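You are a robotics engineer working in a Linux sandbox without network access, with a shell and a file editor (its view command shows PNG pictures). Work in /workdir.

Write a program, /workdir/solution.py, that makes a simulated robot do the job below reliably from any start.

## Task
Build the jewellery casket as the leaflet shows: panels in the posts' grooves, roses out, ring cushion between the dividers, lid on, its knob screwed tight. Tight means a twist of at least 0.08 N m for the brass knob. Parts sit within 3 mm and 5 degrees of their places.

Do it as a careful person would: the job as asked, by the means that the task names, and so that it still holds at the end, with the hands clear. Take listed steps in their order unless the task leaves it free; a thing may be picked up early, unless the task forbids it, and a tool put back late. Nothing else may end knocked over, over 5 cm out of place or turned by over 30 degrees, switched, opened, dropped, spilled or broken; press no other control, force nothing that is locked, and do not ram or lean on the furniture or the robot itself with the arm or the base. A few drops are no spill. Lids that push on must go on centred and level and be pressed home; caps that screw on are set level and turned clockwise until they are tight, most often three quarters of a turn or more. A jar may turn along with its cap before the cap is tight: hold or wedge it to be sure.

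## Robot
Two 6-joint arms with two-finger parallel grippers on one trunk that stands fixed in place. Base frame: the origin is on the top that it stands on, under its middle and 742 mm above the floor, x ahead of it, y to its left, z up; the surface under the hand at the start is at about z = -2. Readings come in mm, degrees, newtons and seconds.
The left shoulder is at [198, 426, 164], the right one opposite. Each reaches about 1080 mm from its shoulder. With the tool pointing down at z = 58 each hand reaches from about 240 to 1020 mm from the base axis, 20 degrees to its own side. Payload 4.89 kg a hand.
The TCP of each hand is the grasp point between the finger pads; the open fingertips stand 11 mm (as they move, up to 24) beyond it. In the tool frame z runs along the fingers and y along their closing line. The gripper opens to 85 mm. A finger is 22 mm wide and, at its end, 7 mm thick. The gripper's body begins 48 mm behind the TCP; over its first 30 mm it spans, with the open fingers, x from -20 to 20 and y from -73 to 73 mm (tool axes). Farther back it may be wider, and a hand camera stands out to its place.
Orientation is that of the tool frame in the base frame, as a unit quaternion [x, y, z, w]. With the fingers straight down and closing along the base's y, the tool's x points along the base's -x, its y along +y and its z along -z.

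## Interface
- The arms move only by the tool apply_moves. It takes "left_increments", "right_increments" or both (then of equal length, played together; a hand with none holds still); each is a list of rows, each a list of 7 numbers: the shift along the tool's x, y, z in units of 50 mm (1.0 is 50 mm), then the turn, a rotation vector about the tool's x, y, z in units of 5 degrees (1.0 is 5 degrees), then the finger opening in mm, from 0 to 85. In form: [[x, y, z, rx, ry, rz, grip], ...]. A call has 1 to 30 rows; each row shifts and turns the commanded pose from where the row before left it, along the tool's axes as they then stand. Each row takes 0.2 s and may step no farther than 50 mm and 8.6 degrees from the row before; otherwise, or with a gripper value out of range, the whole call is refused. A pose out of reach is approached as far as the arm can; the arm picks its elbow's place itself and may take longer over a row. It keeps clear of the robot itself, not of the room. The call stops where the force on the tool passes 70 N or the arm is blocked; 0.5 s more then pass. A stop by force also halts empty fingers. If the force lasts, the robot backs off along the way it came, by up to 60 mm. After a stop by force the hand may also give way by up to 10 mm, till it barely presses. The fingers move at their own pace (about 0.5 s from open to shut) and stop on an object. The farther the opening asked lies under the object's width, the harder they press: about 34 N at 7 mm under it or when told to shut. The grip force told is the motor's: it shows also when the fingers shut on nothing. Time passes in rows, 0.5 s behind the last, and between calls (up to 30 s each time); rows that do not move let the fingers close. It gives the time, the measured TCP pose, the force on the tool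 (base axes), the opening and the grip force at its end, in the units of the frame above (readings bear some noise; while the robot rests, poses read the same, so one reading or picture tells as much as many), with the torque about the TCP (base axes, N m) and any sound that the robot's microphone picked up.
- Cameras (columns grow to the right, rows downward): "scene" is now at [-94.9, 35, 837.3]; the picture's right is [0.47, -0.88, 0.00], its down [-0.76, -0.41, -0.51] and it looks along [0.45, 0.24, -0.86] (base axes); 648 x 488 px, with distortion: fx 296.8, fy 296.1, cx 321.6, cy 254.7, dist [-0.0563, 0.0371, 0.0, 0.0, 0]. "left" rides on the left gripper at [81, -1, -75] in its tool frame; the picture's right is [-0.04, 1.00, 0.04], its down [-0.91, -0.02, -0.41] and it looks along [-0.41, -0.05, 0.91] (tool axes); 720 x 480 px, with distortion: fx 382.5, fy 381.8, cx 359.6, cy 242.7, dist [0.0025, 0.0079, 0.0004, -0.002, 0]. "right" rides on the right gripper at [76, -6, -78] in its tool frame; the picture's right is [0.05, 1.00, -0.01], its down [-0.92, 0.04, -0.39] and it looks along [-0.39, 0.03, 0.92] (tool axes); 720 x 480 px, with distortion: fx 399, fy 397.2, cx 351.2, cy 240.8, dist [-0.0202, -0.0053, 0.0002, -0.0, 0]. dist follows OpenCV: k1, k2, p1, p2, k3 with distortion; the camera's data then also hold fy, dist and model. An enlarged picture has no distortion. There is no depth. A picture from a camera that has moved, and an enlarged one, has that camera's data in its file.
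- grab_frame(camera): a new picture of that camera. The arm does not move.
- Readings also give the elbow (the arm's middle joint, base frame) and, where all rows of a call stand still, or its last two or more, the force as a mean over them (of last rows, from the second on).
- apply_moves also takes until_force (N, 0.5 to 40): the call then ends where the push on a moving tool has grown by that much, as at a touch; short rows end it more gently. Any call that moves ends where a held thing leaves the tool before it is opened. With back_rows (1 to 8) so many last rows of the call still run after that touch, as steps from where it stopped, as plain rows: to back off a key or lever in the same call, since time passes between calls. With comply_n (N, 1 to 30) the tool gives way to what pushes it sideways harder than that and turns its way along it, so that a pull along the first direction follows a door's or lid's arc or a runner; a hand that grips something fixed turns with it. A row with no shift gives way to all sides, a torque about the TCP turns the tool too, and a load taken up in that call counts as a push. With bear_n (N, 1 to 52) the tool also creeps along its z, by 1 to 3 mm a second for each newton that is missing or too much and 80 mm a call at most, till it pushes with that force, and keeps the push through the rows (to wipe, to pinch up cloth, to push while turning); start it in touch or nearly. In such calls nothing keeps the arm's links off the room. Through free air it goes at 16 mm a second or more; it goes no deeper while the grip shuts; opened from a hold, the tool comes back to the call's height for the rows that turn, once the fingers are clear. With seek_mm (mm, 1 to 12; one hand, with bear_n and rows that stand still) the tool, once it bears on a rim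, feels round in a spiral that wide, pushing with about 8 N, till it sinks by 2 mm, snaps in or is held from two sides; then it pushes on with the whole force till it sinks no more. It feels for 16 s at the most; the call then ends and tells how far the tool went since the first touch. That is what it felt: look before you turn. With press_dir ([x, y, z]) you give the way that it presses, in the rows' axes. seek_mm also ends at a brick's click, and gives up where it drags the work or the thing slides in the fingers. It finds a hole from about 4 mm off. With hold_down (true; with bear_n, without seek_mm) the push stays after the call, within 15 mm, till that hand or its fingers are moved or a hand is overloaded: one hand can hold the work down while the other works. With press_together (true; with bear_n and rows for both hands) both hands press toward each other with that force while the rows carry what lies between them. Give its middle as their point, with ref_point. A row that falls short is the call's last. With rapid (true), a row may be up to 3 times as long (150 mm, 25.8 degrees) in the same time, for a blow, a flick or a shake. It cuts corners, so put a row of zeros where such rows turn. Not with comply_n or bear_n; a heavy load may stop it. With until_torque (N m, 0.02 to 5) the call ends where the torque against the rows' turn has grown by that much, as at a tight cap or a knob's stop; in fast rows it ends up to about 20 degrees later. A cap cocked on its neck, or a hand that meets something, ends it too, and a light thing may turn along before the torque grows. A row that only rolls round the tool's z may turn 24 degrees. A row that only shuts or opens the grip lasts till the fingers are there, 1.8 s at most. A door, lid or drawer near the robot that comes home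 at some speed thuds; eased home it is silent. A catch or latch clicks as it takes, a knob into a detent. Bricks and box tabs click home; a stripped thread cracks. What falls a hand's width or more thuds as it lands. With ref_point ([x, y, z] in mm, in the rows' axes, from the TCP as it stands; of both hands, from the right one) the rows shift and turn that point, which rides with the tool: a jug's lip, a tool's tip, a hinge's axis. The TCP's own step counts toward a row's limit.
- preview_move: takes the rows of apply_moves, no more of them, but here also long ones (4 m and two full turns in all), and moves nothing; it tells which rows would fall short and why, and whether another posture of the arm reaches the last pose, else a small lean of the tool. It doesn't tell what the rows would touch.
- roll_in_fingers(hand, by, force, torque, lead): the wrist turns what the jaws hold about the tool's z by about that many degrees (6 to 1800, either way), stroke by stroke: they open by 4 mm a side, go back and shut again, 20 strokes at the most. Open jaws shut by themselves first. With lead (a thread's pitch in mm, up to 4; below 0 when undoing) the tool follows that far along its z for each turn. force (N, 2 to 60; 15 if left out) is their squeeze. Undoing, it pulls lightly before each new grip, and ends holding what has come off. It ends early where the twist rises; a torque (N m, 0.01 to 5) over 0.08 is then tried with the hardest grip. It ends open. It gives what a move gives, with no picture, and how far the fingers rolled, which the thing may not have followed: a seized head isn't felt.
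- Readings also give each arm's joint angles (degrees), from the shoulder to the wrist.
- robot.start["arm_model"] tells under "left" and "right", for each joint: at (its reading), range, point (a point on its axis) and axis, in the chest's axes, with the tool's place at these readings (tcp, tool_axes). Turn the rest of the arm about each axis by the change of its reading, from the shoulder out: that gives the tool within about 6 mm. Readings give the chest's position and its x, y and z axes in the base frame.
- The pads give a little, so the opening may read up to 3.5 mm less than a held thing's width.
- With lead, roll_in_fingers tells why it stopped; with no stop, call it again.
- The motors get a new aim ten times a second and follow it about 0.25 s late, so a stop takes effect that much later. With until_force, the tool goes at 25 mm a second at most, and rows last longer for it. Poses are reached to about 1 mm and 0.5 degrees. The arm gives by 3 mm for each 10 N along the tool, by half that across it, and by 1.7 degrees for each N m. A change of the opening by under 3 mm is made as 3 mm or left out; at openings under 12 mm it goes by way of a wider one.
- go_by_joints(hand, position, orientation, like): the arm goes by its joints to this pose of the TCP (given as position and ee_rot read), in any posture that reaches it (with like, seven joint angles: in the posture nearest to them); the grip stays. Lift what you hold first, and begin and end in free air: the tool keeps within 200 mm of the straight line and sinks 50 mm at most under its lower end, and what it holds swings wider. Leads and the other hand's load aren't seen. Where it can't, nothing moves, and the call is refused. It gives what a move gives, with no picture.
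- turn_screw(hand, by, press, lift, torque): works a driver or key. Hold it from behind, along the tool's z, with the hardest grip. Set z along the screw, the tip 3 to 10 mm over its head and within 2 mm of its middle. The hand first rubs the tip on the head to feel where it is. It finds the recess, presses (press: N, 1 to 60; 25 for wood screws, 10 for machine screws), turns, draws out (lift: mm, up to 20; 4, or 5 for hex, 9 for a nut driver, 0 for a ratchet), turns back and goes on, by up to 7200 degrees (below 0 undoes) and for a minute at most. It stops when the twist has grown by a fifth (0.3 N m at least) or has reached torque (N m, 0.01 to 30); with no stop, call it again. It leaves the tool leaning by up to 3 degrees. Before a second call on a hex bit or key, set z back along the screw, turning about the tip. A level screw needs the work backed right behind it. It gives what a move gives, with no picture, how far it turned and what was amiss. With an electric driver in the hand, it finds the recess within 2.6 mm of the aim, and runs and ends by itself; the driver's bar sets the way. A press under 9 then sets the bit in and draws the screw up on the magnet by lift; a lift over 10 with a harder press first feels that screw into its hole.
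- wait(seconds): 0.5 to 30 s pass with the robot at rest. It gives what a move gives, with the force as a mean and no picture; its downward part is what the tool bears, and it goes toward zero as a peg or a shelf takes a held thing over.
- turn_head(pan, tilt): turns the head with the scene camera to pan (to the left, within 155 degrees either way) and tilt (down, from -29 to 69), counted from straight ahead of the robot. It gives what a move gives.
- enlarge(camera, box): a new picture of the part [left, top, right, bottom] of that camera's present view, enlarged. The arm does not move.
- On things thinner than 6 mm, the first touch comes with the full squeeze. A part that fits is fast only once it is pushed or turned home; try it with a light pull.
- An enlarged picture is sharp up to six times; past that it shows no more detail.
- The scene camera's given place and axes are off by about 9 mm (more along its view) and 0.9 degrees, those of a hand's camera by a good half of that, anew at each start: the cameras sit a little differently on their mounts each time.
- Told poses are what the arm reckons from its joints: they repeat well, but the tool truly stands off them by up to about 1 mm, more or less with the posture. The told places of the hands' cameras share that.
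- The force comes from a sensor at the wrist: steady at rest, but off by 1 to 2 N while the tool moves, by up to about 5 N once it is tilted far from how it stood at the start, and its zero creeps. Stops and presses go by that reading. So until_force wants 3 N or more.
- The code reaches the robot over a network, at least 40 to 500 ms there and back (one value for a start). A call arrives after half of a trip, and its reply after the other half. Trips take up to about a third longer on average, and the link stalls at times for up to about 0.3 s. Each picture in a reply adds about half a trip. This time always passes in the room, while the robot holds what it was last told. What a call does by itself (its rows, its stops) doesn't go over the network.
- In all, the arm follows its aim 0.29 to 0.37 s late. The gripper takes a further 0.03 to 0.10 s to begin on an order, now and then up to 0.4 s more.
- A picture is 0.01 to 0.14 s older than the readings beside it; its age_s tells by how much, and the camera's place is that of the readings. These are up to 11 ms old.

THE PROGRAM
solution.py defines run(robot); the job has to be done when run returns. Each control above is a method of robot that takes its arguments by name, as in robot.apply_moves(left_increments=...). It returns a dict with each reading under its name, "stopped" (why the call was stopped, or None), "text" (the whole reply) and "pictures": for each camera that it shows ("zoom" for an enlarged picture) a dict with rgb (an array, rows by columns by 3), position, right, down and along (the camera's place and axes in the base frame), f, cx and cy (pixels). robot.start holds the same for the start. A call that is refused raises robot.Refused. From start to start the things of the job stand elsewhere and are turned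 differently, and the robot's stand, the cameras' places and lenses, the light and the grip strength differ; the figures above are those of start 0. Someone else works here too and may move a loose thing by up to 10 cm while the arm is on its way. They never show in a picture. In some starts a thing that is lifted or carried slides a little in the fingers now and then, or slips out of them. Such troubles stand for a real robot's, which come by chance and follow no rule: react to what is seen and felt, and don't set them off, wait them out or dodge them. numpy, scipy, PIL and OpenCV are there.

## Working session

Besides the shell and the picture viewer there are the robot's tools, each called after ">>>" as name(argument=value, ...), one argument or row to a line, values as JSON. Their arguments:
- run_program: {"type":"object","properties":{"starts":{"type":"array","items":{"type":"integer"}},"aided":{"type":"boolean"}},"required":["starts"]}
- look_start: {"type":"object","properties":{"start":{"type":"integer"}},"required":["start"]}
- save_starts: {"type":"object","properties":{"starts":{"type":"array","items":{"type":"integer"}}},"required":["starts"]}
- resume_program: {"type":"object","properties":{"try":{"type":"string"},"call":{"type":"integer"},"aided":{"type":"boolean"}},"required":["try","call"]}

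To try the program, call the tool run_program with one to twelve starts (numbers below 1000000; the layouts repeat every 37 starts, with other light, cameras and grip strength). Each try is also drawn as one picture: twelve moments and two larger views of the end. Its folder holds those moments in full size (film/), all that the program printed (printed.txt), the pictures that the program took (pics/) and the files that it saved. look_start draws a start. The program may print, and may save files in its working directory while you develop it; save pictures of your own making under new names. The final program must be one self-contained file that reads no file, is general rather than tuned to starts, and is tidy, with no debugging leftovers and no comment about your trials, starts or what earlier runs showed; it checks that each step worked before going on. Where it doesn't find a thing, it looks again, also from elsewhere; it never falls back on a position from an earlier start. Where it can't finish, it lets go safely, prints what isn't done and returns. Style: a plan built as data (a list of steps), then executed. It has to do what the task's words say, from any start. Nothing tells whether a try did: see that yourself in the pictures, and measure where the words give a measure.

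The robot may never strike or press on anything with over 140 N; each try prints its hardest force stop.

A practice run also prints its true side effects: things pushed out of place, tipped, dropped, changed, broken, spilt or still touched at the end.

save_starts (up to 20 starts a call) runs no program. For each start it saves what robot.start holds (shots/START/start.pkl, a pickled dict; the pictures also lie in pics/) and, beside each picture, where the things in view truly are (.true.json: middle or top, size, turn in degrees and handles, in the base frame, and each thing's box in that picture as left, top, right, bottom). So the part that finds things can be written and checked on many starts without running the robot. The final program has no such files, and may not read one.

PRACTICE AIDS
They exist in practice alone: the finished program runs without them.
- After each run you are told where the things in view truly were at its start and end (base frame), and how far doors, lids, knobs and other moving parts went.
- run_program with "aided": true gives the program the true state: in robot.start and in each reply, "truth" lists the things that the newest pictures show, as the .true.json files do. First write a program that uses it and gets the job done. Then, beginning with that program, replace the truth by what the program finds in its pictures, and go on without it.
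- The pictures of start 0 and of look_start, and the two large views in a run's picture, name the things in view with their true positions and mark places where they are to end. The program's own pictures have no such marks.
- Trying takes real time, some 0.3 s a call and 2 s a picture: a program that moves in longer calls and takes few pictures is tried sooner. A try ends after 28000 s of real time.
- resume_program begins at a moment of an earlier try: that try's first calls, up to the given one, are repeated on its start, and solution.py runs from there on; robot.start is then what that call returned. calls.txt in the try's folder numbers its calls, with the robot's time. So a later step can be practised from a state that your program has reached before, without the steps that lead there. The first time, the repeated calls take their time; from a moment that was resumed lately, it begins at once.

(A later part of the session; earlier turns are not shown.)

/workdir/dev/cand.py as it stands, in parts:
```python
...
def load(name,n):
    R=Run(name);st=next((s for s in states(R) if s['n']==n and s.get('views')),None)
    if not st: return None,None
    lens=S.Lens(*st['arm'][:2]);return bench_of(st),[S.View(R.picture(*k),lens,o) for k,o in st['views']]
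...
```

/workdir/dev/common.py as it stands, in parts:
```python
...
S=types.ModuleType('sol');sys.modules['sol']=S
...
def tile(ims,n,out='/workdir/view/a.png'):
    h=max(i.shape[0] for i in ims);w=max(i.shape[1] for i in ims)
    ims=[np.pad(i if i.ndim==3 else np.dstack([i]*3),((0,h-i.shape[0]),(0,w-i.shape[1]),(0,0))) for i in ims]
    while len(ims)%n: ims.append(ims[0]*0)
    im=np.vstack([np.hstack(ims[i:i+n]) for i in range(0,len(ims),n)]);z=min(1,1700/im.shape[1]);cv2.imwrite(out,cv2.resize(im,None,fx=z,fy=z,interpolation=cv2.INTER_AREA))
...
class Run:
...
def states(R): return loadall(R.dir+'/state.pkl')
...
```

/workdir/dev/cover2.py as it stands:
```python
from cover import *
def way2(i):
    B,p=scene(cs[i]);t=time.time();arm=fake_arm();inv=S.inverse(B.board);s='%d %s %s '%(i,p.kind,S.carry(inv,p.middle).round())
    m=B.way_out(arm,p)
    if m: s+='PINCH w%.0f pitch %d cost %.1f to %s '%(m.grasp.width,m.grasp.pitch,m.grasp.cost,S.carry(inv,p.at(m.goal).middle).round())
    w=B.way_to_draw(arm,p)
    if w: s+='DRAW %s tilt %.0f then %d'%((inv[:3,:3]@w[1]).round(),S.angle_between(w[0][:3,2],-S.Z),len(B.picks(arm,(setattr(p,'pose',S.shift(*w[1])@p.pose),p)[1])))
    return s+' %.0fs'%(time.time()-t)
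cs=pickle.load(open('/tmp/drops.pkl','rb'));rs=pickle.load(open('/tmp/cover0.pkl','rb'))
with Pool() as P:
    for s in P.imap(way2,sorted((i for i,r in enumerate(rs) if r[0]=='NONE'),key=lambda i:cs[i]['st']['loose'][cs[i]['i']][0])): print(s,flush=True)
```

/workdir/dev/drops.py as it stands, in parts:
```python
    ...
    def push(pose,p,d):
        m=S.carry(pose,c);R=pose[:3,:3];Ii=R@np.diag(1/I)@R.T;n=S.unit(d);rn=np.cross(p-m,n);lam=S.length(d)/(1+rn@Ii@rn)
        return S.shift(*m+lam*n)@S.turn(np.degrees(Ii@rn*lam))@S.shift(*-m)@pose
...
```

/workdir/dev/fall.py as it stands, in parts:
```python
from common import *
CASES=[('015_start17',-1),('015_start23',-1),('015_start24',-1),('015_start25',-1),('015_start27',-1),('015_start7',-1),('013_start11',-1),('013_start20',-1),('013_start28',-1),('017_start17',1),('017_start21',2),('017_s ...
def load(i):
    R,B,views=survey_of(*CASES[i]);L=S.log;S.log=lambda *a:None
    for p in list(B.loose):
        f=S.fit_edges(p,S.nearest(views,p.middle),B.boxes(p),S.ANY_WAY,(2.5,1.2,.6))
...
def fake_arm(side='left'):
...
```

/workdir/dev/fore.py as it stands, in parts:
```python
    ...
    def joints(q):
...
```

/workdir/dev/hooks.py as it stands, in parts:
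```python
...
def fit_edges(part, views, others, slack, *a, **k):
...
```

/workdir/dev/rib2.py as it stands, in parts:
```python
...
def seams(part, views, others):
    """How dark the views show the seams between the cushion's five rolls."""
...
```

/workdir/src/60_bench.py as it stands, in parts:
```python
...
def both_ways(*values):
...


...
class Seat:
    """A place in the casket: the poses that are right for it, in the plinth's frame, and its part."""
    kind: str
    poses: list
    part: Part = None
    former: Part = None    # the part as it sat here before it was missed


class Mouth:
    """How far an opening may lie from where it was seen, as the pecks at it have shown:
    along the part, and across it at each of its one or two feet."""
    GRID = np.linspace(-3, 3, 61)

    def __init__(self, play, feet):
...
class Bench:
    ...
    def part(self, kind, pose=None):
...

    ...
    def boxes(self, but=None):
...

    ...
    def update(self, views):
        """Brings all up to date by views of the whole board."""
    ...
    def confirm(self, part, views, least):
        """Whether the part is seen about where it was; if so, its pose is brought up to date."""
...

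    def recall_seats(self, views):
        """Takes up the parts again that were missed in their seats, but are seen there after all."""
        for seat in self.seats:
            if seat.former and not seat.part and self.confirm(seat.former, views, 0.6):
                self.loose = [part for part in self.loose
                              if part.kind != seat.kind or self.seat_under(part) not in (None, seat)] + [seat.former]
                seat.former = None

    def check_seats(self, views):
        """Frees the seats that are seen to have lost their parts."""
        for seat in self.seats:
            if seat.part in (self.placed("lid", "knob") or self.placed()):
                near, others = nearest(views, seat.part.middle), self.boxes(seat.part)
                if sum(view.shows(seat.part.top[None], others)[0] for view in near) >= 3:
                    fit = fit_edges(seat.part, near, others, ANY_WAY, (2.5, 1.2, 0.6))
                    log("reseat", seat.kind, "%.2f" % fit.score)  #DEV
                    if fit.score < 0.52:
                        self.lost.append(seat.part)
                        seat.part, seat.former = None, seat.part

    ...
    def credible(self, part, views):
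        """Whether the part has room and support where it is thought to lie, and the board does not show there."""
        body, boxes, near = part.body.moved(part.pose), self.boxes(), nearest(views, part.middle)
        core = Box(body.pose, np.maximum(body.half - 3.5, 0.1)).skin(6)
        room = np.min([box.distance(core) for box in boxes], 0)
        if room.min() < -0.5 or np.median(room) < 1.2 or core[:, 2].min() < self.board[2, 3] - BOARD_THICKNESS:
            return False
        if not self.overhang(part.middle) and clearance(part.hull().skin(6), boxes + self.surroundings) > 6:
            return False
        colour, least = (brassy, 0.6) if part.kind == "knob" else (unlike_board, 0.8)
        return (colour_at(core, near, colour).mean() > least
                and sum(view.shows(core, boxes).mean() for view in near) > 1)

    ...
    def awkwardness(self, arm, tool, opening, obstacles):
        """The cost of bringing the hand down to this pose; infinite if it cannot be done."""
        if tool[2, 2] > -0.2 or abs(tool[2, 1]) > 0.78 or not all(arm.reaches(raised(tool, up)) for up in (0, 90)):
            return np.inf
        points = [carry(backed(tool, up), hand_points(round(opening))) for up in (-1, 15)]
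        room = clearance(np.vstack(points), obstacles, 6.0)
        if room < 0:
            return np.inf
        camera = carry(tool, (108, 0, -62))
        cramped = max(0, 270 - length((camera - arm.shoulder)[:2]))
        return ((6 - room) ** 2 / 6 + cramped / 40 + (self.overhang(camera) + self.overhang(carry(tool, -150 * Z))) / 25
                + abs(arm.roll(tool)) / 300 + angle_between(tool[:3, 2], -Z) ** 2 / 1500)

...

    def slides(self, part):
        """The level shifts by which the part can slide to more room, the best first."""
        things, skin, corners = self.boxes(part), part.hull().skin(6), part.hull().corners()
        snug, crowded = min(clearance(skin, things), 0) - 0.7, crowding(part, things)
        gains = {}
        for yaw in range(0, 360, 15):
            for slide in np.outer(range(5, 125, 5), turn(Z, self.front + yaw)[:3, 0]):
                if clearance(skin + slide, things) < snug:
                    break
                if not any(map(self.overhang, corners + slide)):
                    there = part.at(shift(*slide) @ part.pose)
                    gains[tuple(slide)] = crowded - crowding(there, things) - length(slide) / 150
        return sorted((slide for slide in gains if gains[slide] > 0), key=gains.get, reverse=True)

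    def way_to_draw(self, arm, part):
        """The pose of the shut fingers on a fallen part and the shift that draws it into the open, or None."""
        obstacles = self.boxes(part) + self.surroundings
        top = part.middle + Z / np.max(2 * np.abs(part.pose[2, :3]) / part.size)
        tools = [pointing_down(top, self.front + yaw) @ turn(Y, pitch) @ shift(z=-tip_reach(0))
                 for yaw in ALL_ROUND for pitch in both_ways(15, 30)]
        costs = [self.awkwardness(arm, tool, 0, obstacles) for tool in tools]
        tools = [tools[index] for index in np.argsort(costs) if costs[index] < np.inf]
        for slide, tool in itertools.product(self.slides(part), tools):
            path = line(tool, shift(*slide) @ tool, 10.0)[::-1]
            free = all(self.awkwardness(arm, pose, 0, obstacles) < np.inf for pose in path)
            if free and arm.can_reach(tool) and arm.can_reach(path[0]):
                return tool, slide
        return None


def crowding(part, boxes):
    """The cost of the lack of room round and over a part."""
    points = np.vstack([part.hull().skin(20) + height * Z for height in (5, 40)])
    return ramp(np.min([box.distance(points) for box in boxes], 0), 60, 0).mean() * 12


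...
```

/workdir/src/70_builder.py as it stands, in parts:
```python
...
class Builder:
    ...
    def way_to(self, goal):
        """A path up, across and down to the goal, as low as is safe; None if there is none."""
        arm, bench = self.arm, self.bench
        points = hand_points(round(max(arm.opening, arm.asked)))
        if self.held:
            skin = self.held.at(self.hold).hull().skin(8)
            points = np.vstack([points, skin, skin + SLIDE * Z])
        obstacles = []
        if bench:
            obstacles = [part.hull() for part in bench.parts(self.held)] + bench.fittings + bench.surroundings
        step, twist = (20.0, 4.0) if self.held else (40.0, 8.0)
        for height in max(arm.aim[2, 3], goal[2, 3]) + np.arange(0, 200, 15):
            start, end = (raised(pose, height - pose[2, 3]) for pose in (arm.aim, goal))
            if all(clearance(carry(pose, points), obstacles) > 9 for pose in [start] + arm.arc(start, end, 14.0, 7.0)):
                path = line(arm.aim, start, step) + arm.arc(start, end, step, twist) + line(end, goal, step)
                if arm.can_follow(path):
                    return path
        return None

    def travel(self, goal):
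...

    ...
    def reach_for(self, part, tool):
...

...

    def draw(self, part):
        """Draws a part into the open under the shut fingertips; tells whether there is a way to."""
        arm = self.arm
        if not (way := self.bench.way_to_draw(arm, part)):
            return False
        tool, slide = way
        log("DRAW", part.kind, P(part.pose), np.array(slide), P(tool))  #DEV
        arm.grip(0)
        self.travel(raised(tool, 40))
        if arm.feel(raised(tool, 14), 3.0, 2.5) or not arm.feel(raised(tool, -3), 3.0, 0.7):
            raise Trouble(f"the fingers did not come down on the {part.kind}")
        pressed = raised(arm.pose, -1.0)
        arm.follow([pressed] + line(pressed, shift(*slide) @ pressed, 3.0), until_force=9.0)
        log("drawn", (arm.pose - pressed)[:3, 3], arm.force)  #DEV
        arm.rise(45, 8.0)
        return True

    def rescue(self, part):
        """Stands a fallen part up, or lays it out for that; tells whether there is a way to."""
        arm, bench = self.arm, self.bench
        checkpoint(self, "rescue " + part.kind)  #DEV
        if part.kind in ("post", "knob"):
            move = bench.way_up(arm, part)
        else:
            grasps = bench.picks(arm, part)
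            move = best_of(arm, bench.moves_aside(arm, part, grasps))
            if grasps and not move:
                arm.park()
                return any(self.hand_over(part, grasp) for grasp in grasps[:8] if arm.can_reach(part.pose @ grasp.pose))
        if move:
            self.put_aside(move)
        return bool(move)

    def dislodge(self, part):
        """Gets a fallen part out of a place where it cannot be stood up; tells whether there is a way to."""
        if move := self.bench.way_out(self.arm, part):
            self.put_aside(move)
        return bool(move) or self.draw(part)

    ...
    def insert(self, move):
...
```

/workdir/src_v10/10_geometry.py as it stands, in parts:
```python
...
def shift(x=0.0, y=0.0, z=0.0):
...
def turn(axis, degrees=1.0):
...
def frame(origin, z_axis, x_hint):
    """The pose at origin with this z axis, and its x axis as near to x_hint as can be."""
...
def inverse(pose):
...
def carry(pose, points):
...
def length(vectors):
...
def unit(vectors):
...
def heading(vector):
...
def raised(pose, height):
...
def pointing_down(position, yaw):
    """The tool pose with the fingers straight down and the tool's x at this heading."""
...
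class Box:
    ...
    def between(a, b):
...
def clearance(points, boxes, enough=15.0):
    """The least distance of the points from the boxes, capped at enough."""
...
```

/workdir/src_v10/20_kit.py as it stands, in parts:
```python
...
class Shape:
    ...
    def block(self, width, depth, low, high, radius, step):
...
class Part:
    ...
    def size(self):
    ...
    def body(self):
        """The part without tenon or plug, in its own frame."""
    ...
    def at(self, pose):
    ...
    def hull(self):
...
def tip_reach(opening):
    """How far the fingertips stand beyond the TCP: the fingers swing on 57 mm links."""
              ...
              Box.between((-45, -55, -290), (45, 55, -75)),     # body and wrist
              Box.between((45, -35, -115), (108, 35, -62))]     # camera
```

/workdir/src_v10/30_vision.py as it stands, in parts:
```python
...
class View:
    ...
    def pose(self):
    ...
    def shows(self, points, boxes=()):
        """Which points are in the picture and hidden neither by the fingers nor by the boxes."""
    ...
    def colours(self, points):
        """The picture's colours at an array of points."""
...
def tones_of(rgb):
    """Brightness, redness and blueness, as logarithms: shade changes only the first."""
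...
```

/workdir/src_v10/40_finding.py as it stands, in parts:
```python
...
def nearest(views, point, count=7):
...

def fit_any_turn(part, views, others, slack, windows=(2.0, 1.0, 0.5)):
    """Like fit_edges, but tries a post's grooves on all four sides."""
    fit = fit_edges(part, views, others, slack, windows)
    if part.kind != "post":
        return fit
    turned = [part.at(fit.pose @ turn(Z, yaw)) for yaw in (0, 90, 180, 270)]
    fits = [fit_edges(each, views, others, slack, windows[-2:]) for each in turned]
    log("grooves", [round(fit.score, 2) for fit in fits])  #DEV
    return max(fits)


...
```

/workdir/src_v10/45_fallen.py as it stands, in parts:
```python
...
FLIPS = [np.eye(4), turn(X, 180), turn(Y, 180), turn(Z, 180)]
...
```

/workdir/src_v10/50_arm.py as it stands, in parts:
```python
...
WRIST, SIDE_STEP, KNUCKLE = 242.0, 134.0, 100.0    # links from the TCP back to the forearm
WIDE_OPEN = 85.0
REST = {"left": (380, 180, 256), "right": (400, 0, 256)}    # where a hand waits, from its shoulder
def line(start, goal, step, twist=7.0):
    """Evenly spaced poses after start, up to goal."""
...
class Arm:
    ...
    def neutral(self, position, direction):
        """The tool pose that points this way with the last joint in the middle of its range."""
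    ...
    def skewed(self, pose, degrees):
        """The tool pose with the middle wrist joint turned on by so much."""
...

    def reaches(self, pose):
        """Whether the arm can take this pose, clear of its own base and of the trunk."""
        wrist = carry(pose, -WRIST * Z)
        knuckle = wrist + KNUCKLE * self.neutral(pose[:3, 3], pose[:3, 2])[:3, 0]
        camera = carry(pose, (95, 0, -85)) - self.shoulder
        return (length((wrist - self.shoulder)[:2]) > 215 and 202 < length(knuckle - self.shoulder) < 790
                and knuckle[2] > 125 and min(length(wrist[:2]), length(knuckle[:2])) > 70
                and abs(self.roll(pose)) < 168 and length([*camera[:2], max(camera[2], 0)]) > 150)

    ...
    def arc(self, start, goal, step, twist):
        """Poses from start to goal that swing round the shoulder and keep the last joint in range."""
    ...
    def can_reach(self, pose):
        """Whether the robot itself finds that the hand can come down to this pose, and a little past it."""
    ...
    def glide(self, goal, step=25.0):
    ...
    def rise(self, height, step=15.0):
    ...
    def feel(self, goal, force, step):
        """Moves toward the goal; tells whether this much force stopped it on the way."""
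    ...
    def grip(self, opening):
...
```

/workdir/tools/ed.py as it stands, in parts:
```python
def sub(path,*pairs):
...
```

```bash
cd /workdir && cp -r src src_v11 && python - <<'EOF'
import sys;sys.path.insert(0,'tools')
from ed import *
sub('src/40_finding.py','def fit_any_turn(','''def seams(cushion, views, others):
    """How dark the views show the seams between the cushion's five rolls; the lining has none."""
    axis, depths = cushion.pose[:3, 1], []
    rolls = cushion.middle + np.linspace(-0.4, 0.4, 80, endpoint=False).reshape(4, 20, 1, 1) * cushion.size[1] * axis
    for view in views:
        across = unit(np.cross(axis, view.eye - cushion.middle))
        points = rolls + np.cross(across, axis) * cushion.size[0] / 2 + np.outer(range(-5, 6), across)
        seen = view.shows(points[:, :, 5], others).all(1)
        if seen.sum() > 1:
            brightness = tones_of(view.colours(points[seen]))[..., 0].mean((0, 2))
            depths.append(ndimage.black_tophat(brightness, 7, mode="wrap").max())
    return np.median(depths or [0])


def fit_any_turn(''')
sub('src/60_bench.py','''        colour, least = (brassy''','''        if part.kind == "cushion" and abs(part.pose[2, 1]) < 0.7 and seams(part, near, boxes) < 0.13:
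            return False
        colour, least = (brassy''',
'self.confirm(seat.former, views, 0.6)','self.confirm(seat.former, views, max(seat.least, 0.6))',
'if fit.score < 0.52:','if fit.score < seat.least:',
'''before it was missed

''','''before it was missed

    @property
    def least(self):
        """The share of its part's edges that must be seen; a divider beside its slot still shows half."""
        return 0.7 if self.kind == "divider" else 0.52

''',
'''        if room < 0:
            return np.inf
''','''        if room < 0 or not arm.keeps_off(tool, obstacles):
            return np.inf
''')
block('src/60_bench.py','    def slides(self, part):','def crowding(','''    def slides(self, part):
        """The level shifts by which the part can slide to more room, one for each direction, the best first."""
        things, skin, corners = self.boxes(part), part.hull().skin(6), part.hull().corners()
        snug, best = min(clearance(skin, things), 0) - 0.7, []

        def cost(slide):
            return crowding(part.at(shift(*slide) @ part.pose), things) + length(slide) / 150

        for yaw in range(0, 360, 15):
            slides = np.outer(range(0, 125, 5), turn(Z, self.front + yaw)[:3, 0])
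            free = itertools.takewhile(lambda slide: clearance(skin + slide, things) > snug, slides)
            best += sorted((slide for slide in free if not any(map(self.overhang, corners + slide))), key=cost)[:1]
        return sorted(filter(any, best), key=cost)

    def way_to_push(self, arm, part):
        """The two poses between which the shut fingers push a fallen part into the open, or None."""
        others, skin = self.boxes(part) + self.surroundings, part.hull().skin(3) - part.middle
        for slide, depth in itertools.product(self.slides(part), (12, 6, 2.5)):
            way = unit(slide)
            lane = skin[np.abs(skin @ np.cross(Z, way)) < 7]
            height = lane[:, 2].max() - depth
            tip = part.middle + height * Z + ((lane[lane[:, 2] > height] @ way).min() - 15) * way
            for pitch, yaw in itertools.product(both_ways(15, 30), range(0, 360, 90)):
                start = pointing_down(tip, heading(way) + yaw) @ turn(Y, pitch) @ shift(z=-tip_reach(0))
                end = shift(*slide + 5 * way) @ start
                poses = [(start, others + part.boxes())] + [(pose, others) for pose in line(start, end, 10.0)]
                if (all(self.awkwardness(arm, pose, 0, obstacles) < np.inf for pose, obstacles in poses)
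                        and arm.can_reach(start) and arm.can_reach(end)):
                    return start, end
        return None


''')
block('src/70_builder.py','    def draw(self, part):','    def rescue(','''    def push(self, part):
        """Pushes a part into the open with the shut fingers; tells whether there is a way to."""
        arm = self.arm
        if not (way := self.bench.way_to_push(arm, part)):
            return False
        start, end = way
        log("PUSH", part.kind, P(part.pose), (end - start)[:3, 3], P(start))  #DEV
        arm.grip(0)
        self.travel(raised(start, 45))
        self.reach_for(part, start)
        arm.feel(end, 4.0, 2.5)
        log("pushed", (arm.pose - start)[:3, 3], arm.force)  #DEV
        arm.glide(shift(*4 * unit((start - end)[:3, 3])) @ arm.pose)
        arm.rise(45, 8.0)
        return True

''')
sub('src/70_builder.py','self.draw(part)','self.push(part)',
'''        for height in max(arm.aim[2, 3], goal[2, 3]) + np.arange(0, 200, 15):
''','''        low, high = sorted((arm.aim[2, 3], goal[2, 3]))
        for height in np.r_[high:high + 200:15, high - 30:low:-30]:
''')
block('src/50_arm.py','    def reaches(self, pose):','        camera = carry(pose, (95','''    def joints(self, pose):
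        """Where the wrist, its knuckle and the forearm's end are at this pose."""
        wrist = self.neutral(pose[:3, 3], pose[:3, 2]) @ shift(z=-WRIST)
        return carry(wrist, [(0, 0, 0), (KNUCKLE, 0, 0), (KNUCKLE, self.handedness * SIDE_STEP, 0)])

    def keeps_off(self, pose, obstacles):
        return clearance(self.joints(pose)[1:], obstacles, GIRTH) == GIRTH

    def reaches(self, pose):
        """Whether the arm can take this pose, clear of its own base and of the trunk."""
        wrist, knuckle, _ = self.joints(pose)
''')
sub('src/50_arm.py','WIDE_OPEN = 85.0','GIRTH = 95.0    # the room that the joints need round them\nWIDE_OPEN = 85.0')
sub('src/70_builder.py','''            if all(clearance(carry(pose, points), obstacles) > 9 for pose in [start] + arm.arc(start, end, 14.0, 7.0)):
''','''            across = [start] + arm.arc(start, end, 14.0, 7.0)
            if all(clearance(carry(pose, points), obstacles) > 9 and arm.keeps_off(pose, obstacles) for pose in across):
''')
sub('src/20_kit.py','''              Box.between((45, -35, -115)''','''              Box.between((-58, -25, -135), (-45, 25, -82)),    # plug
              Box.between((45, -35, -115)''')
EOF
cd dev && python - <<'EOF'
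from fall import *
from scipy.spatial.transform import Rotation as Ro
T=S.shift(476.5,253.8,72.8);T[:3,:3]=Ro.from_quat([0.814,0.303,0.466,-0.17]).as_matrix()
print(fake_arm().joints(T))
R=Run('037_start237');st=R.rec[0][3];m=st['arm_model']['right'];print(np.array(m['point'])[4:]+st['chest position'])
T=S.shift(*st['right_position']);T[:3,:3]=Ro.from_quat(st['right_ee_rot']).as_matrix();print(fake_arm('right').joints(T))
for name,n in (('254',1142),('249',701),('241',1100),('237',1104),('255',1060),('234',1189)): print(name,[(s['number'],bool(s['views'])) for s in states(Run('037_start'+name)) if s['n']==n])
EOF
sed -i 's/w=B.way_to_draw(arm,p)/w=B.way_to_push(arm,p);w=w and (w[0],(w[1]-w[0])[:3,3])/; s/DRAW/PUSH/' cover2.py; OMP_NUM_THREADS=1 timeout 550 python cover2.py
```

```text
[[317.91 118.55 195.76]
 [242.62 161.51 145.91]
 [234.54 256.55 240.03]]
[[396.6 -88.8 597.3]
 [308.9   3.  597.3]
 [381.2  72.2 497.3]]
[[381.1   72.6  597.3 ]
 [308.84   3.47 597.3 ]
 [401.47 -93.36 597.3 ]]
254 [(24, True), (25, False)]
249 [(15, True), (16, False)]
241 [(23, True), (24, False)]
237 [(25, True), (26, False)]
255 [(23, True), (24, False)]
234 [(27, True), (28, False)]
57 cushion [ 94. -85.  28.] PINCH w38 pitch 15 cost 4.9 to [ 173. -110.   32.] PUSH [15.  0.  0.] tilt 0 then 24 6s
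84 cushion [13.  3. 66.] PINCH w28 pitch 0 cost 0.0 to [ 218. -117.   21.] PUSH [-10.  -3.   0.] tilt 0 then 111 6s
184 cushion [ 93. -81.  22.] PINCH w44 pitch 15 cost 7.8 to [ 218. -117.   26.] PUSH [-10. -17.   0.] tilt 0 then 0 9s
49 divider [-109.  -13.   11.] PUSH [  -0. -125.    0.] tilt 15 then 0 15s
152 divider [-196. -133.    9.] PINCH w30 pitch 0 cost 6.4 to [-132. -107.   13.] PUSH [-10.  -3.   0.] tilt 0 then 0 7s
246 divider [-108.  -14.   13.] PUSH [  -0. -125.   -0.] tilt 0 then 0 14s
73 knob [102.  -6.  11.] PINCH w24 pitch 15 cost 7.5 to [198. -87.  15.] PUSH [  32. -121.   -0.] tilt 30 then 114 18s
134 knob [102. -17.  10.] PUSH [  32. -121.   -0.] tilt 30 then 60 12s
267 knob [ 40. -77.  12.] PUSH [-92. -25.  -0.] tilt 15 then 145 24s
20 post [ 22. -78.   8.] PINCH w59 pitch 0 cost 2.7 to [245. -89.  12.] PUSH [100.  -0.  -0.] tilt 0 then 99 20s
23 post [ 49. -77.   8.] PINCH w58 pitch -15 cost 2.8 to [-129. -125.   12.] PUSH [50.  0. -0.] tilt 0 then 20 18s
25 post [  14. -105.    8.] PINCH w60 pitch 0 cost 0.9 to [-137. -110.   13.] PUSH [90.  0.  0.] tilt 0 then 80 11s
26 post [ 10. -85.   9.] PINCH w62 pitch 0 cost 1.4 to [-140. -107.   13.] PUSH [-125.   -0.    0.] tilt 0 then 117 19s
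29 post [-21. -80.   9.] PINCH w61 pitch 0 cost 2.8 to [-133.  -93.   13.] PUSH [-115.   -0.   -0.] tilt 15 then 110 22s
53 post [-80. -81.   8.] PINCH w59 pitch 0 cost 0.4 to [245. -89.  12.] PUSH [-25.  -0.   0.] tilt 0 then 6 16s
56 post [ 59. -73.  21.] PINCH w21 pitch 0 cost 3.9 to [149. -87.  25.] PUSH [ 82. -22.   0.] tilt 0 then 0 11s
62 post [103.  -1.   8.] PINCH w59 pitch 0 cost 5.9 to [-132.  -47.   12.] PUSH [  -0. -125.   -0.] tilt 0 then 37 11s
109 post [  74. -115.    8.] PINCH w17 pitch 0 cost 7.8 to [245. -89.  12.] PUSH [-28.  28.   0.] tilt 15 then 0 13s
116 post [ 52. -83.   9.] PINCH w62 pitch 0 cost 1.9 to [-139.  -86.   13.] PUSH [95.  0.  0.] tilt 0 then 146 16s
189 post [  21. -101.    8.] PINCH w58 pitch 0 cost 4.8 to [-289. -135.   12.] PUSH [70.  0. -0.] tilt 0 then 50 7s
197 post [ 58. -80.   8.] PINCH w59 pitch 0 cost 4.2 to [245. -89.  12.] PUSH [65. -0. -0.] tilt 0 then 100 15s
236 post [ 33. -81.   9.] PINCH w62 pitch 0 cost 1.3 to [-140. -107.   13.]  13s
255 post [-58. -32.  31.] PINCH w58 pitch 0 cost 0.3 to [-129. -115.   12.] PUSH [ 74. -74.  -0.] tilt 15 then 212 12s
256 post [-101. -123.    8.] PINCH w59 pitch 0 cost 0.1 to [ 129. -107.   12.] PUSH [-32. -32.   0.] tilt 15 then 190 15s
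257 post [-31. -79.   8.] PINCH w60 pitch 0 cost 2.1 to [-137.  -80.   12.] PUSH [-75.   0.  -0.] tilt 0 then 124 19s
268 post [ 50. -73.  23.] PINCH w62 pitch 0 cost 4.2 to [-107. -100.   27.] PUSH [ 21. -21.   0.] tilt 0 then 0 14s
37 short panel [-143.   42.    2.] PINCH w47 pitch 0 cost 11.8 to [-137. -120.    6.] PUSH [-0. 20.  0.] tilt 0 then 0 9s
118 short panel [-232.  -88.    8.]  4s
137 short panel [40. -0. 25.] PINCH w47 pitch 0 cost 8.8 to [-137.    0.    6.]  3s
141 short panel [90. -0. 31.] PINCH w47 pitch 0 cost 7.5 to [-133. -103.   20.] PUSH [ -3. -10.  -0.] tilt 0 then 0 6s
215 short panel [ 18. -84.  37.] PUSH [ 21. -21.  -0.] tilt 0 then 80 6s
237 short panel [-113.  -38.   12.] PUSH [-28. 106.  -0.] tilt 15 then 0 9s
239 short panel [33. -1. 26.]  3s
```

```bash
cd /workdir && python - <<'EOF'
import sys;sys.path.insert(0,'tools')
from ed import *
block('src/50_arm.py','    def neutral(self','    def skewed(','''    def sideways(self, wrist):
        """The normal of the arm's plane while the wrist is at this point."""
        x, y, _ = wrist - self.shoulder
        aside = np.degrees(np.arcsin(min(1.0, SIDE_STEP / np.hypot(x, y))))
        return turn(Z, heading((x, y)) + self.handedness * aside)[:3, 1]

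    def neutral(self, position, direction):
        """The tool pose that points this way with the last joint in the middle of its range."""
        return frame(position, direction, np.cross(self.sideways(position - WRIST * unit(direction)), direction))

''')
block('src/50_arm.py','        wrist = self.neutral(pose[:3, 3], pose[:3, 2]) @ shift(z=-WRIST)\n        return carry(wrist, [(0','    def keeps_off','''        wrist = carry(pose, -WRIST * Z)
        knuckle = wrist + KNUCKLE * self.neutral(pose[:3, 3], pose[:3, 2])[:3, 0]
        return np.array([wrist, knuckle, knuckle + self.handedness * SIDE_STEP * self.sideways(wrist)])

''')
EOF
cd dev && python - <<'EOF'
from fall import *
from scipy.spatial.transform import Rotation as Ro
T=S.shift(476.5,253.8,72.8);T[:3,:3]=Ro.from_quat([0.814,0.303,0.466,-0.17]).as_matrix()
print(fake_arm().joints(T))
R=Run('037_start237');st=R.rec[0][3]
T=S.shift(*st['right_position']);T[:3,:3]=Ro.from_quat(st['right_ee_rot']).as_matrix();print(fake_arm('right').joints(T))
EOF
cd .. && python tools/build.py resume=037_start254:24 stop=14
```

```text
[[317.91 118.55 195.76]
 [242.62 161.51 145.91]
 [309.03 277.9  145.91]]
[[381.1   72.6  597.3 ]
 [308.84   3.47 597.3 ]
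 [401.47 -93.36 597.3 ]]
resume at call 1142
2461 lines
```

>>> resume_program(
  try="037_start254",
  call=1142,
)

```text
start 254: the program ran to its end; ended at 2376 s after 467 calls; force stops 0; side effects: none; picture: runs/039_start254/film.png
truly, at the start (base frame, mm): corner post middle [340.0, 442.0, 33.0], turned 48.0 degrees; corner post middle [306.0, 404.0, 33.0], turned 147.0 degrees; corner post middle [272.0, 367.0, 33.0], turned -123.0 degrees; corner post middle [197.0, 288.0, 32.0], turned -163.0 degrees; long rose panel middle [564.0, 438.0, 26.0], turned 48.0 degrees; long rose panel middle [598.0, 408.0, 26.0], turned 48.0 degrees; short rose panel middle [498.0, 498.0, 26.0], turned -101.0 degrees; short rose panel middle [544.0, 456.0, 26.0], turned 41.0 degrees; divider middle [411.0, 569.0, 19.0], turned 46.0 degrees; divider middle [463.0, 512.0, 19.0], turned 80.0 degrees; ring cushion middle [190.0, 214.0, 17.0], turned -142.0 degrees; casket lid middle [282.0, 90.0, 23.0], turned -138.0 degrees; brass knob middle [133.0, 141.0, 15.0], turned 0.0 degrees; casket leaflet middle [566.0, 130.0, 126.0], turned -134.0 degrees; casket plinth middle [393.0, 291.0, 14.0], turned -132.0 degrees; blue work board middle [365.0, 317.0, 4.0], turned -132.0 degrees
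truly, at the end (base frame, mm): corner post middle [405.0, 375.0, 38.0], turned -133.0 degrees; corner post middle [373.0, 192.0, 38.0], turned 47.0 degrees; corner post middle [479.0, 306.0, 38.0], turned 137.0 degrees; corner post middle [299.0, 261.0, 38.0], turned -43.0 degrees; long rose panel middle [352.0, 318.0, 44.0], turned -133.0 degrees; long rose panel middle [426.0, 249.0, 44.0], turned 47.0 degrees; short rose panel middle [442.0, 340.0, 44.0], turned 137.0 degrees; short rose panel middle [336.0, 226.0, 44.0], turned -43.0 degrees; divider middle [374.0, 268.0, 36.0], turned -43.0 degrees; divider middle [403.0, 300.0, 36.0], turned 137.0 degrees; ring cushion middle [389.0, 283.0, 40.0], turned -133.0 degrees; casket lid middle [282.0, 90.0, 23.0], turned -138.0 degrees; brass knob middle [133.0, 141.0, 15.0], turned 0.0 degrees; casket plinth middle [389.0, 283.0, 14.0], turned -133.0 degrees; blue work board middle [364.0, 317.0, 4.0], turned -132.0 degrees; casket leaflet middle [566.0, 130.0, 126.0], turned -134.0 degrees
stand up what lies: the fingers did not close on the cushion
stand the dividers in the lining: no divider stands ready
```

```bash
cd /workdir && cp solution_033_final.py.txt solution.py; grep -v "grooves\|standing\|roses\|settle\|reseat [pls]" runs/039_start254/log.txt | cut -c1-200 | head -130
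```

```text
[45 1668] ==== STEP 1 survey
[45 1668] plinth match 0.271
[45 1668] track 0.59 [ 0.38  0.13  0.21  0.01 -0.02 -0.09]
[45 1668] recheck lid 0.85 0.81 [-0.17 -0.01  0.43  0.23 -0.06  0.  ]
[45 1668] recheck cushion 0.00 0.00 [ 0.33 -0.01  0.03  0.14  0.24  1.16]
[45 1668] recheck knob 0.69 0.75 [0.14 0.4  0.35 0.41 0.1  1.78]
[45 1668] fallen [('cushion', 0.58, [314, 213, 33], 150)]
[45 1668] survey ['lid', 'knob', 'cushion']
[45 1668] ==== PLAN 4 stand up what lies
[45 1668] ==== STEP 2 rescue cushion
[49 1668] ASIDE cushion (312.6 206.2 20.9 yaw 58.1 tilt 30.2) pitch 0 cost 9.5 (213.3 224.1 21.8 yaw 135.8 tilt 30.2)
[57 1707] measure cushion 0.56 0.51 [-0.01  1.77  0.74 -0.47 -1.29 -0.68] (311.1 207.3 21.2 yaw 57.7 tilt 29.2)
[57 1707] measure cushion 0.53 0.53 [ 0.09 -0.01 -0.32 -0.12 -0.1  -0.16] (311.1 207.2 20.9 yaw 57.5 tilt 29.1)
[60 1714] feel 32.5 of 32.1 False 4.0 [ 0.   0.5 -0.1] [ 0.08 -0.03 -0.01] [-0.57 -0.3  -0.02 -0.23]
[61 1721] gripped 37.3 [0.9 1.2 0. ]
[61 1721] TROUBLE the fingers did not close on the cushion 
[62 1723] opened 55.3 [ 0.3  0.6 -0.2]
[65 1728] ==== PLAN 3 find the parts
[110 1772] ==== STEP 3 survey
[110 1772] plinth match 0.274
[110 1772] track 0.35 [ 4.78  1.49 -0.16  0.01 -0.03 -0.21]
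[110 1772] recheck lid 0.91 0.87 [-0.2  -0.17 -0.43 -0.34 -0.04  0.01]
[110 1772] recheck knob 0.72 0.78 [ 0.09 -0.22 -0.4  -0.3   0.37  3.4 ]
[110 1772] recheck cushion 0.23 0.21 [ 1.73 -0.71  0.43 -0.49 -3.49  0.69]
[110 1772] fallen [('cushion', 0.68, [266, 207, 25], 167)]
[110 1772] survey ['lid', 'knob', 'cushion']
[110 1772] ==== STEP 4 rescue cushion
[116 1772] ASIDE cushion (268.0 210.1 11.2 yaw -65.1 tilt 12.6) pitch 0 cost 3.6 (213.2 234.2 1.3 yaw -42.3 tilt 0.0)
[124 1816] measure cushion 0.72 0.71 [ 0.78  0.15  0.26 -0.11 -4.84 -0.23] (268.5 209.4 11.3 yaw -66.2 tilt 10.6)
[124 1816] measure cushion 0.80 0.80 [-0.04 -0.35  0.16  0.12  0.13 -0.01] (268.1 209.3 11.4 yaw -66.2 tilt 10.7)
[127 1824] feel 31.5 of 31.8 False 4.0 [-0.1  0.4  0.4] [0.05 0.02 0.  ] [ 0.09 -0.74  0.15  0.11]
[128 1826] gripped 36.0 [0.5 0.3 0. ]
[129 1829] feel -14.8 of -16.0 False 5.0 [ 0.  -0.7 -0.5] [-0.09 -0.06 -0.01] [ 0.46  0.39  0.   -0.  ]
[132 1835] feel 15.1 of 15.3 False 4.0 [ 0.5 -0.1  0. ] [-0.06  0.05 -0.02] [ 0.75  0.12 -0.21 -0.3 ]
[133 1839] feel 8.5 of 18.2 True 3.5 [ 0.5 -0.3  0.7] [-0.02 -0.06 -0.01] [0.35 0.25 0.16 0.17]
[134 1841] opened 44.8 [ 0.2 -0.4  0.2]
[180 1890] ==== STEP 5 survey
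[180 1890] plinth match 0.294
[180 1890] track 0.53 [ 3.45  0.2   0.07  0.   -0.02 -0.2 ]
[180 1890] recheck lid 0.89 0.87 [ 0.11  0.09  0.27 -0.06  0.21 -0.  ]
[180 1890] recheck knob 0.72 0.81 [-0.07  0.09  0.51  0.07 -0.14 -0.83]
[180 1890] fallen [('cushion', 0.6, [212, 235, 15], 170)]
[180 1890] survey ['lid', 'knob', 'cushion']
[180 1890] ==== STEP 6 rescue cushion
[183 1890] ASIDE cushion (210.4 236.8 0.4 yaw 137.2 tilt 9.9) pitch 0 cost 1.8 (206.5 226.8 1.3 yaw 137.7 tilt 0.0)
[191 1933] measure cushion 0.71 0.65 [-2.92  0.56  2.07  3.2   9.2   0.58] (212.3 234.1 1.9 yaw 137.6 tilt 0.4)
[191 1933] measure cushion 0.81 0.81 [ 0.06 -0.18 -0.22  0.18  0.04  0.09] (212.4 234.3 1.7 yaw 137.7 tilt 0.6)
[194 1941] feel 30.7 of 31.7 False 4.0 [0.9 0.6 0.5] [-0.05  0.13 -0.01] [0.88 0.02 0.09 0.29]
[195 1943] gripped 36.0 [0.9 0.3 0.8]
[196 1946] feel -16.3 of -16.0 False 5.0 [ 0.5  0.3 -1.4] [-0.02  0.08 -0.01] [-0.42 -0.02  0.   -0.  ]
[199 1950] feel 14.8 of 15.0 False 4.0 [ 0.3  0.4 -0.1] [ 0.01  0.09 -0.  ] [-0.47 -0.56 -0.36  0.17]
[200 1954] feel 9.3 of 18.2 True 3.5 [0.2 0.3 0.4] [-0.02  0.06 -0.01] [-0.38 -0.63  0.01  0.17]
[201 1956] opened 44.8 [0.2 0.3 0.1]
[247 2004] ==== STEP 7 survey
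[247 2004] plinth match 0.3
[247 2004] track 0.54 [ 0.07  0.04  0.1   0.01 -0.   -0.02]
[247 2004] recheck lid 0.90 0.87 [-0.1  -0.08 -0.1   0.09 -0.12 -0.01]
[247 2004] recheck knob 0.71 0.78 [-0.15  0.05 -0.09  0.08  0.1   1.44]
[247 2004] fallen [('cushion', 0.6, [207, 226, 14], 174)]
[247 2004] reseat divider 0.40
[247 2004] reseat divider 0.85
[247 2004] survey ['lid', 'knob', 'cushion']
[247 2004] ==== STEP 8 divider
[247 2004] TROUBLE no divider stands ready 
[249 2035] ==== PLAN 3 find the parts
[294 2081] ==== STEP 9 survey
[294 2081] plinth match 0.278
[294 2081] track 0.55 [ 0.09  0.24  0.13  0.01  0.   -0.2 ]
[294 2081] recheck divider 0.57 0.60 [ 1.13  0.48  0.79 -8.15  0.24 -0.2 ]
[294 2081] recheck lid 0.88 0.85 [ 0.14  0.02  0.38  0.03 -0.1   0.02]
[294 2081] recheck knob 0.67 0.75 [ 0.11  0.17  0.08  0.22 -0.4   3.9 ]
[294 2081] recheck cushion 0.67 0.80 [ 0.77  1.07  0.52  4.72 -1.51  0.21]
[294 2081] fallen [('divider', 0.8, [399, 296, 36], 167)]
[294 2081] survey ['lid', 'knob', 'cushion', 'divider']
[294 2081] ==== STEP 10 rescue divider
[298 2081] ASIDE divider (402.1 298.5 19.9 yaw 136.7 tilt 13.3) pitch 0 cost 3.1 (533.4 348.4 1.3 yaw -12.3 tilt 0.0)
[306 2123] measure divider 0.91 0.84 [ 0.34 -0.98  0.54 -2.12 -0.57  0.03] (402.4 299.3 20.7 yaw 136.9 tilt 15.4)
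[306 2123] measure divider 0.88 0.88 [ 0.   -0.69  0.14 -0.97 -0.01 -0.05] (402.9 299.8 21.0 yaw 136.9 tilt 16.4)
[309 2130] feel 31.1 of 30.7 False 4.0 [-0.4  0.   0. ] [ 0.03  0.01 -0.  ] [ 0.47 -0.2  -0.24 -0.12]
[310 2132] gripped 4.0 [ 0.  -0.9  0.5]
[311 2135] feel -16.2 of -16.0 False 5.0 [-0.2 -0.4 -0.7] [ 0.07 -0.03 -0.  ] [-0.43  0.06  0.09 -0.12]
[315 2149] feel 14.7 of 14.4 False 4.0 [ 0.4  0.6 -0.1] [0.1  0.04 0.01] [ 0.23 -0.37  0.14 -0.12]
[316 2153] feel 7.5 of 17.7 True 3.5 [-0.2  0.7  0.9] [ 0.07 -0.04 -0.01] [ 0.08 -0.13  0.14 -0.12]
[317 2155] opened 12.8 [0.  0.5 0. ]
[363 2203] ==== STEP 11 survey
[363 2203] plinth match 0.295
[363 2203] track 0.55 [-0.26 -0.05 -0.03  0.    0.02  0.01]
[363 2203] recheck divider 0.38 0.50 [  2.77   0.3  -13.98  -1.26  -0.11  -0.01]
[363 2203] recheck lid 0.84 0.86 [-0.07  0.14 -0.15  0.1   0.19 -0.02]
[363 2203] recheck knob 0.68 0.75 [ 0.15  0.04 -0.17  0.35 -0.15  0.24]
[363 2203] recheck cushion 0.64 0.77 [ 0.76 -0.03  0.1  -0.61 -2.56 -0.14]
[363 2203] reseat divider 0.85
[363 2203] survey ['lid', 'knob', 'cushion', 'divider']
[363 2203] ==== STEP 12 divider
[367 2203] MOVE divider (532.8 348.3 2.2 yaw -12.1 tilt 0.1) pitch 0 cost 1.1 (403.3 298.7 20.0 yaw -43.6 tilt 0.0) True
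[375 2216] measure plinth 0.73 0.65 [-0.39  0.16 -0.03  0.    0.    0.37] (388.9 283.3 2.0 yaw -133.2 tilt 0.0)
[375 2216] measure long panel 0.79 0.61 [ 0.79 -1.43 -0.03  0.   -0.04 -0.47] (425.6 248.9 20.4 yaw -133.4 tilt 0.7)
[375 2216] measure long panel 0.95 0.95 [0.18 0.99 0.   0.01 0.01 0.13] (352.2 318.2 20.2 yaw 46.9 tilt 0.3)
[375 2216] fitting -0.171 0.0 -0.0 [-0.43  0.09  0.1  -0.45 -0.    0.    0.   -0.  ]
[383 2228] measure divider 0.85 0.83 [-0.16  0.15  0.2  -0.   -0.01 -0.26] (532.6 348.5 1.5 yaw -12.3 tilt 0.0)
[383 2228] measure divider 0.86 0.86 [ 0.25 -0.12  0.02 -0.06 -0.02  0.08] (532.8 348.3 1.5 yaw -12.3 tilt 0.1)
[386 2236] feel 31.2 of 31.6 False 4.0 [ 0.5 -0.1  0.6] [ 0.    0.06 -0.01] [-0.74 -0.24  0.02  0.02]
[387 2237] gripped 4.0 [0.6 0.2 0.4]
[388 2240] feel -16.6 of -16.0 False 5.0 [ 0.4  0.6 -1.3] [ 0.09  0.02 -0.01] [ 0.42 -0.4   0.   -0.  ]
[396 2260] feel 43.1 of 42.8 False 3.0 [0.1 1.2 0.3] [ 0.14 -0.09 -0.  ] [-0.39  0.48 -0.13 -0.28]
[398 2268] feel 15.9 of 18.6 True 3.0 [0.4 0.8 0.2] [ 0.09 -0.05 -0.02] [ 0.41 -0.44  0.06  0.12]
[398 2268] gauge -0.834
[401 2270] measure divider 0.90 0.90 [ 0.29  0.24  0.   -0.01  0.   -0.  ] (399.9 295.7 37.2 yaw -43.3 tilt 0.2)
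[401 2270] hold [ 0.44  0.25  0.44  0.01 -0.02  0.  ]
[405 2279] feel 5.3 of 5.6 False 2.5 [0.6 0.4 0. ] [ 0.11  0.02 -0.02] [ 0.1  -0.07  0.04 -0.02]
[405 2279] PECK [0. 0. 0.] False [-0.15 -0.08 -2.94]
[406 2282] feel 5.6 of 8.8 True 5.0 [1.  0.8 0.2] [ 0.16  0.01 -0.01] [-0.19  0.53  0.31  0.12]
[406 2282] home? left -0.84 4.0
[407 2284] opened 12.8 [0.8 0.8 0.1]
[416 2293] measure divider 0.92 0.87 [ 0.87  0.91 -1.5   1.42 -0.1  -0.16] (404.7 299.1 18.5 yaw -43.4 tilt 1.5)
[416 2293] track 0.60 [ 0.63 -0.2  -0.14  0.01  0.01 -0.28]
[416 2293] INSPECT divider [ 0.79  1.54 -1.37  1.4  -0.09  0.12]
[416 2293] ==== STEP 13 cushion
[419 2293] MOVE cushion (205.5 227.7 -0.2 yaw 137.4 tilt 6.2) pitch 0 cost 2.5 (388.3 282.9 26.0 yaw -133.5 tilt 0.1) True
[425 2305] measure divider 0.95 0.95 [ 0.05  0.37  0.    0.    0.   -0.1 ] (374.0 267.9 19.0 yaw -43.3 tilt 0.9)
[425 2305] measure divider 0.81 0.81 [-1.14  0.08  0.   -0.01  0.01 -0.21] (404.0 299.9 18.5 yaw -43.6 tilt 1.5)
[425 2305] measure long panel 0.94 0.94 [-0.72  1.41  0.    0.06  0.    0.53] (426.4 248.0 20.3 yaw -133.2 tilt 0.7)
[425 2305] measure long panel 0.85 0.85 [-0.26 -0.97 -0.03  0.    0.02 -0.07] (352.3 317.2 20.0 yaw 46.6 tilt 0.3)
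[425 2305] fitting -0.557 0.953 0.061 [-0.45 -0.73 -0.89 -0.15  0.86  0.67  1.12  1.16]
[433 2316] measure cushion 0.70 0.59 [-1.64 -0.17  2.57  1.6   5.49  0.3 ] (206.9 226.5 2.2 yaw 137.6 tilt 0.6)
[433 2316] measure cushion 0.85 0.85 [ 0.03  0.09 -0.29  0.27  0.15  0.06] (206.8 226.4 1.9 yaw 137.7 tilt 0.6)
[437 2326] feel 31.5 of 31.5 False 4.0 [-0.4  0.8  0.1] [ 0.11  0.05 -0.02] [-0.22  0.15 -0.39  0.01]
[438 2327] gripped 36.0 [-0.3  1.   0.5]
[439 2330] feel -17.2 of -16.0 False 5.0 [-0.1  0.7 -0.6] [ 0.07  0.06 -0.01] [-0.21  0.07 -0.    0.  ]
[443 2338] measure cushion 0.87 0.87 [ 0.04 -0.31 -0.17  0.09 -0.03 -0.06] (389.0 282.7 82.8 yaw -133.3 tilt 0.2)
```

```bash
cd /workdir && python - <<'EOF'
import sys;sys.path.insert(0,'tools')
from ed import *
block('src/45_fallen.py','    flips = FLIPS[:2] if',None,'''    alike = FLIPS[:2] if model.kind in ("post", "lid") else FLIPS[:1]
    if model.kind == "cushion":
        alike = [shift(y=rolls * model.size[1] / 5) for rolls in (0, 1, -1)]
    return [model.at(pose @ change @ inverse(body.pose)) for pose in poses for change in alike]
''')
EOF
cat > dev/cush2.py <<'EOF'
from cand import *
from multiprocessing import Pool
C=[('028_start205',888),('028_start205',949),('039_start254',45),('039_start254',110),('039_start254',180)]+[('037_start'+a.split('_')[0],int(a.split('_')[1])) for a in '234_1189 234_1280 237_1104 241_1100 242_956 245_859 254_1142 254_1307 254_1764 254_2418 255_1060 255_1649 241_1154'.split()]
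def one(c):
    B,views=load(*c);B.loose=[p for p in B.loose if p.kind!='cushion'];t=time.time();B.update(views)
    ps=[p for p in B.loose if p.kind=='cushion']
    if not ps: return '%s none'%(c,),[draw(S.nearest(views,B.plinth.top)[0],[],zoom=.4)]*2
    p=ps[0];near=S.nearest(views,p.middle);f=S.fit_edges(p,near,B.boxes(p),S.ANY_WAY,(.7,))
    return '%s %.2f ends %.2f %s tilt %.0f seams %.2f %.0fs'%(c,f.score,f.ends,S.carry(S.inverse(B.plinth.pose),p.middle).round(),p.tilt,S.seams(p,near,B.boxes(p)),time.time()-t),[draw(v,[p],B.boxes(p),crop=280) for v in near[:4:3]]
cv2.setNumThreads(1);ims=[]
with Pool(2) as P:
    for s,i in P.imap(one,C): print(s,flush=True);ims+=i
tile(ims,6)
EOF
cd dev; OMP_NUM_THREADS=1 OPENBLAS_NUM_THREADS=1 python cush2.py
```

```text
('028_start205', 888) none
('028_start205', 949) 0.73 ends 0.81 [30.  4. 60.] tilt 67 seams 0.32 46s
('039_start254', 45) 0.64 ends 0.65 [116. -24.  28.] tilt 32 seams 0.23 28s
('039_start254', 110) 0.68 ends 0.73 [142. -37.  24.] tilt 13 seams 0.29 34s
('039_start254', 180) 0.60 ends 0.67 [157. -95.  13.] tilt 10 seams 0.28 36s
('037_start234', 1189) 0.63 ends 0.59 [117. -28.  38.] tilt 88 seams 0.20 29s
('037_start234', 1280) none
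('037_start237', 1104) 0.65 ends 0.62 [120. -33.  17.] tilt 87 seams 0.21 38s
('037_start241', 1100) 0.59 ends 0.80 [ 75. -24.  78.] tilt 1 seams 0.35 37s
('037_start242', 956) 0.66 ends 0.70 [104. -23.  62.] tilt 40 seams 0.61 34s
('037_start245', 859) 0.75 ends 0.79 [126. -66.  41.] tilt 43 seams 0.65 43s
('037_start254', 1142) 0.70 ends 0.67 [116. -25.  29.] tilt 29 seams 0.21 30s
('037_start254', 1307) 0.67 ends 0.63 [116. -25.  29.] tilt 28 seams 0.22 28s
('037_start254', 1764) 0.54 ends 0.45 [111.  -5.  34.] tilt 59 seams 0.19 28s
('037_start254', 2418) 0.51 ends 0.38 [112.  -6.  34.] tilt 62 seams 0.21 26s
('037_start255', 1060) 0.78 ends 0.84 [113. -48.  26.] tilt 50 seams 0.25 37s
('037_start255', 1649) 0.76 ends 0.88 [ 187. -113.   47.] tilt 90 seams 0.10 35s
('037_start241', 1154) 0.66 ends 0.71 [ 75. -24.  78.] tilt 6 seams 0.33 33s
```

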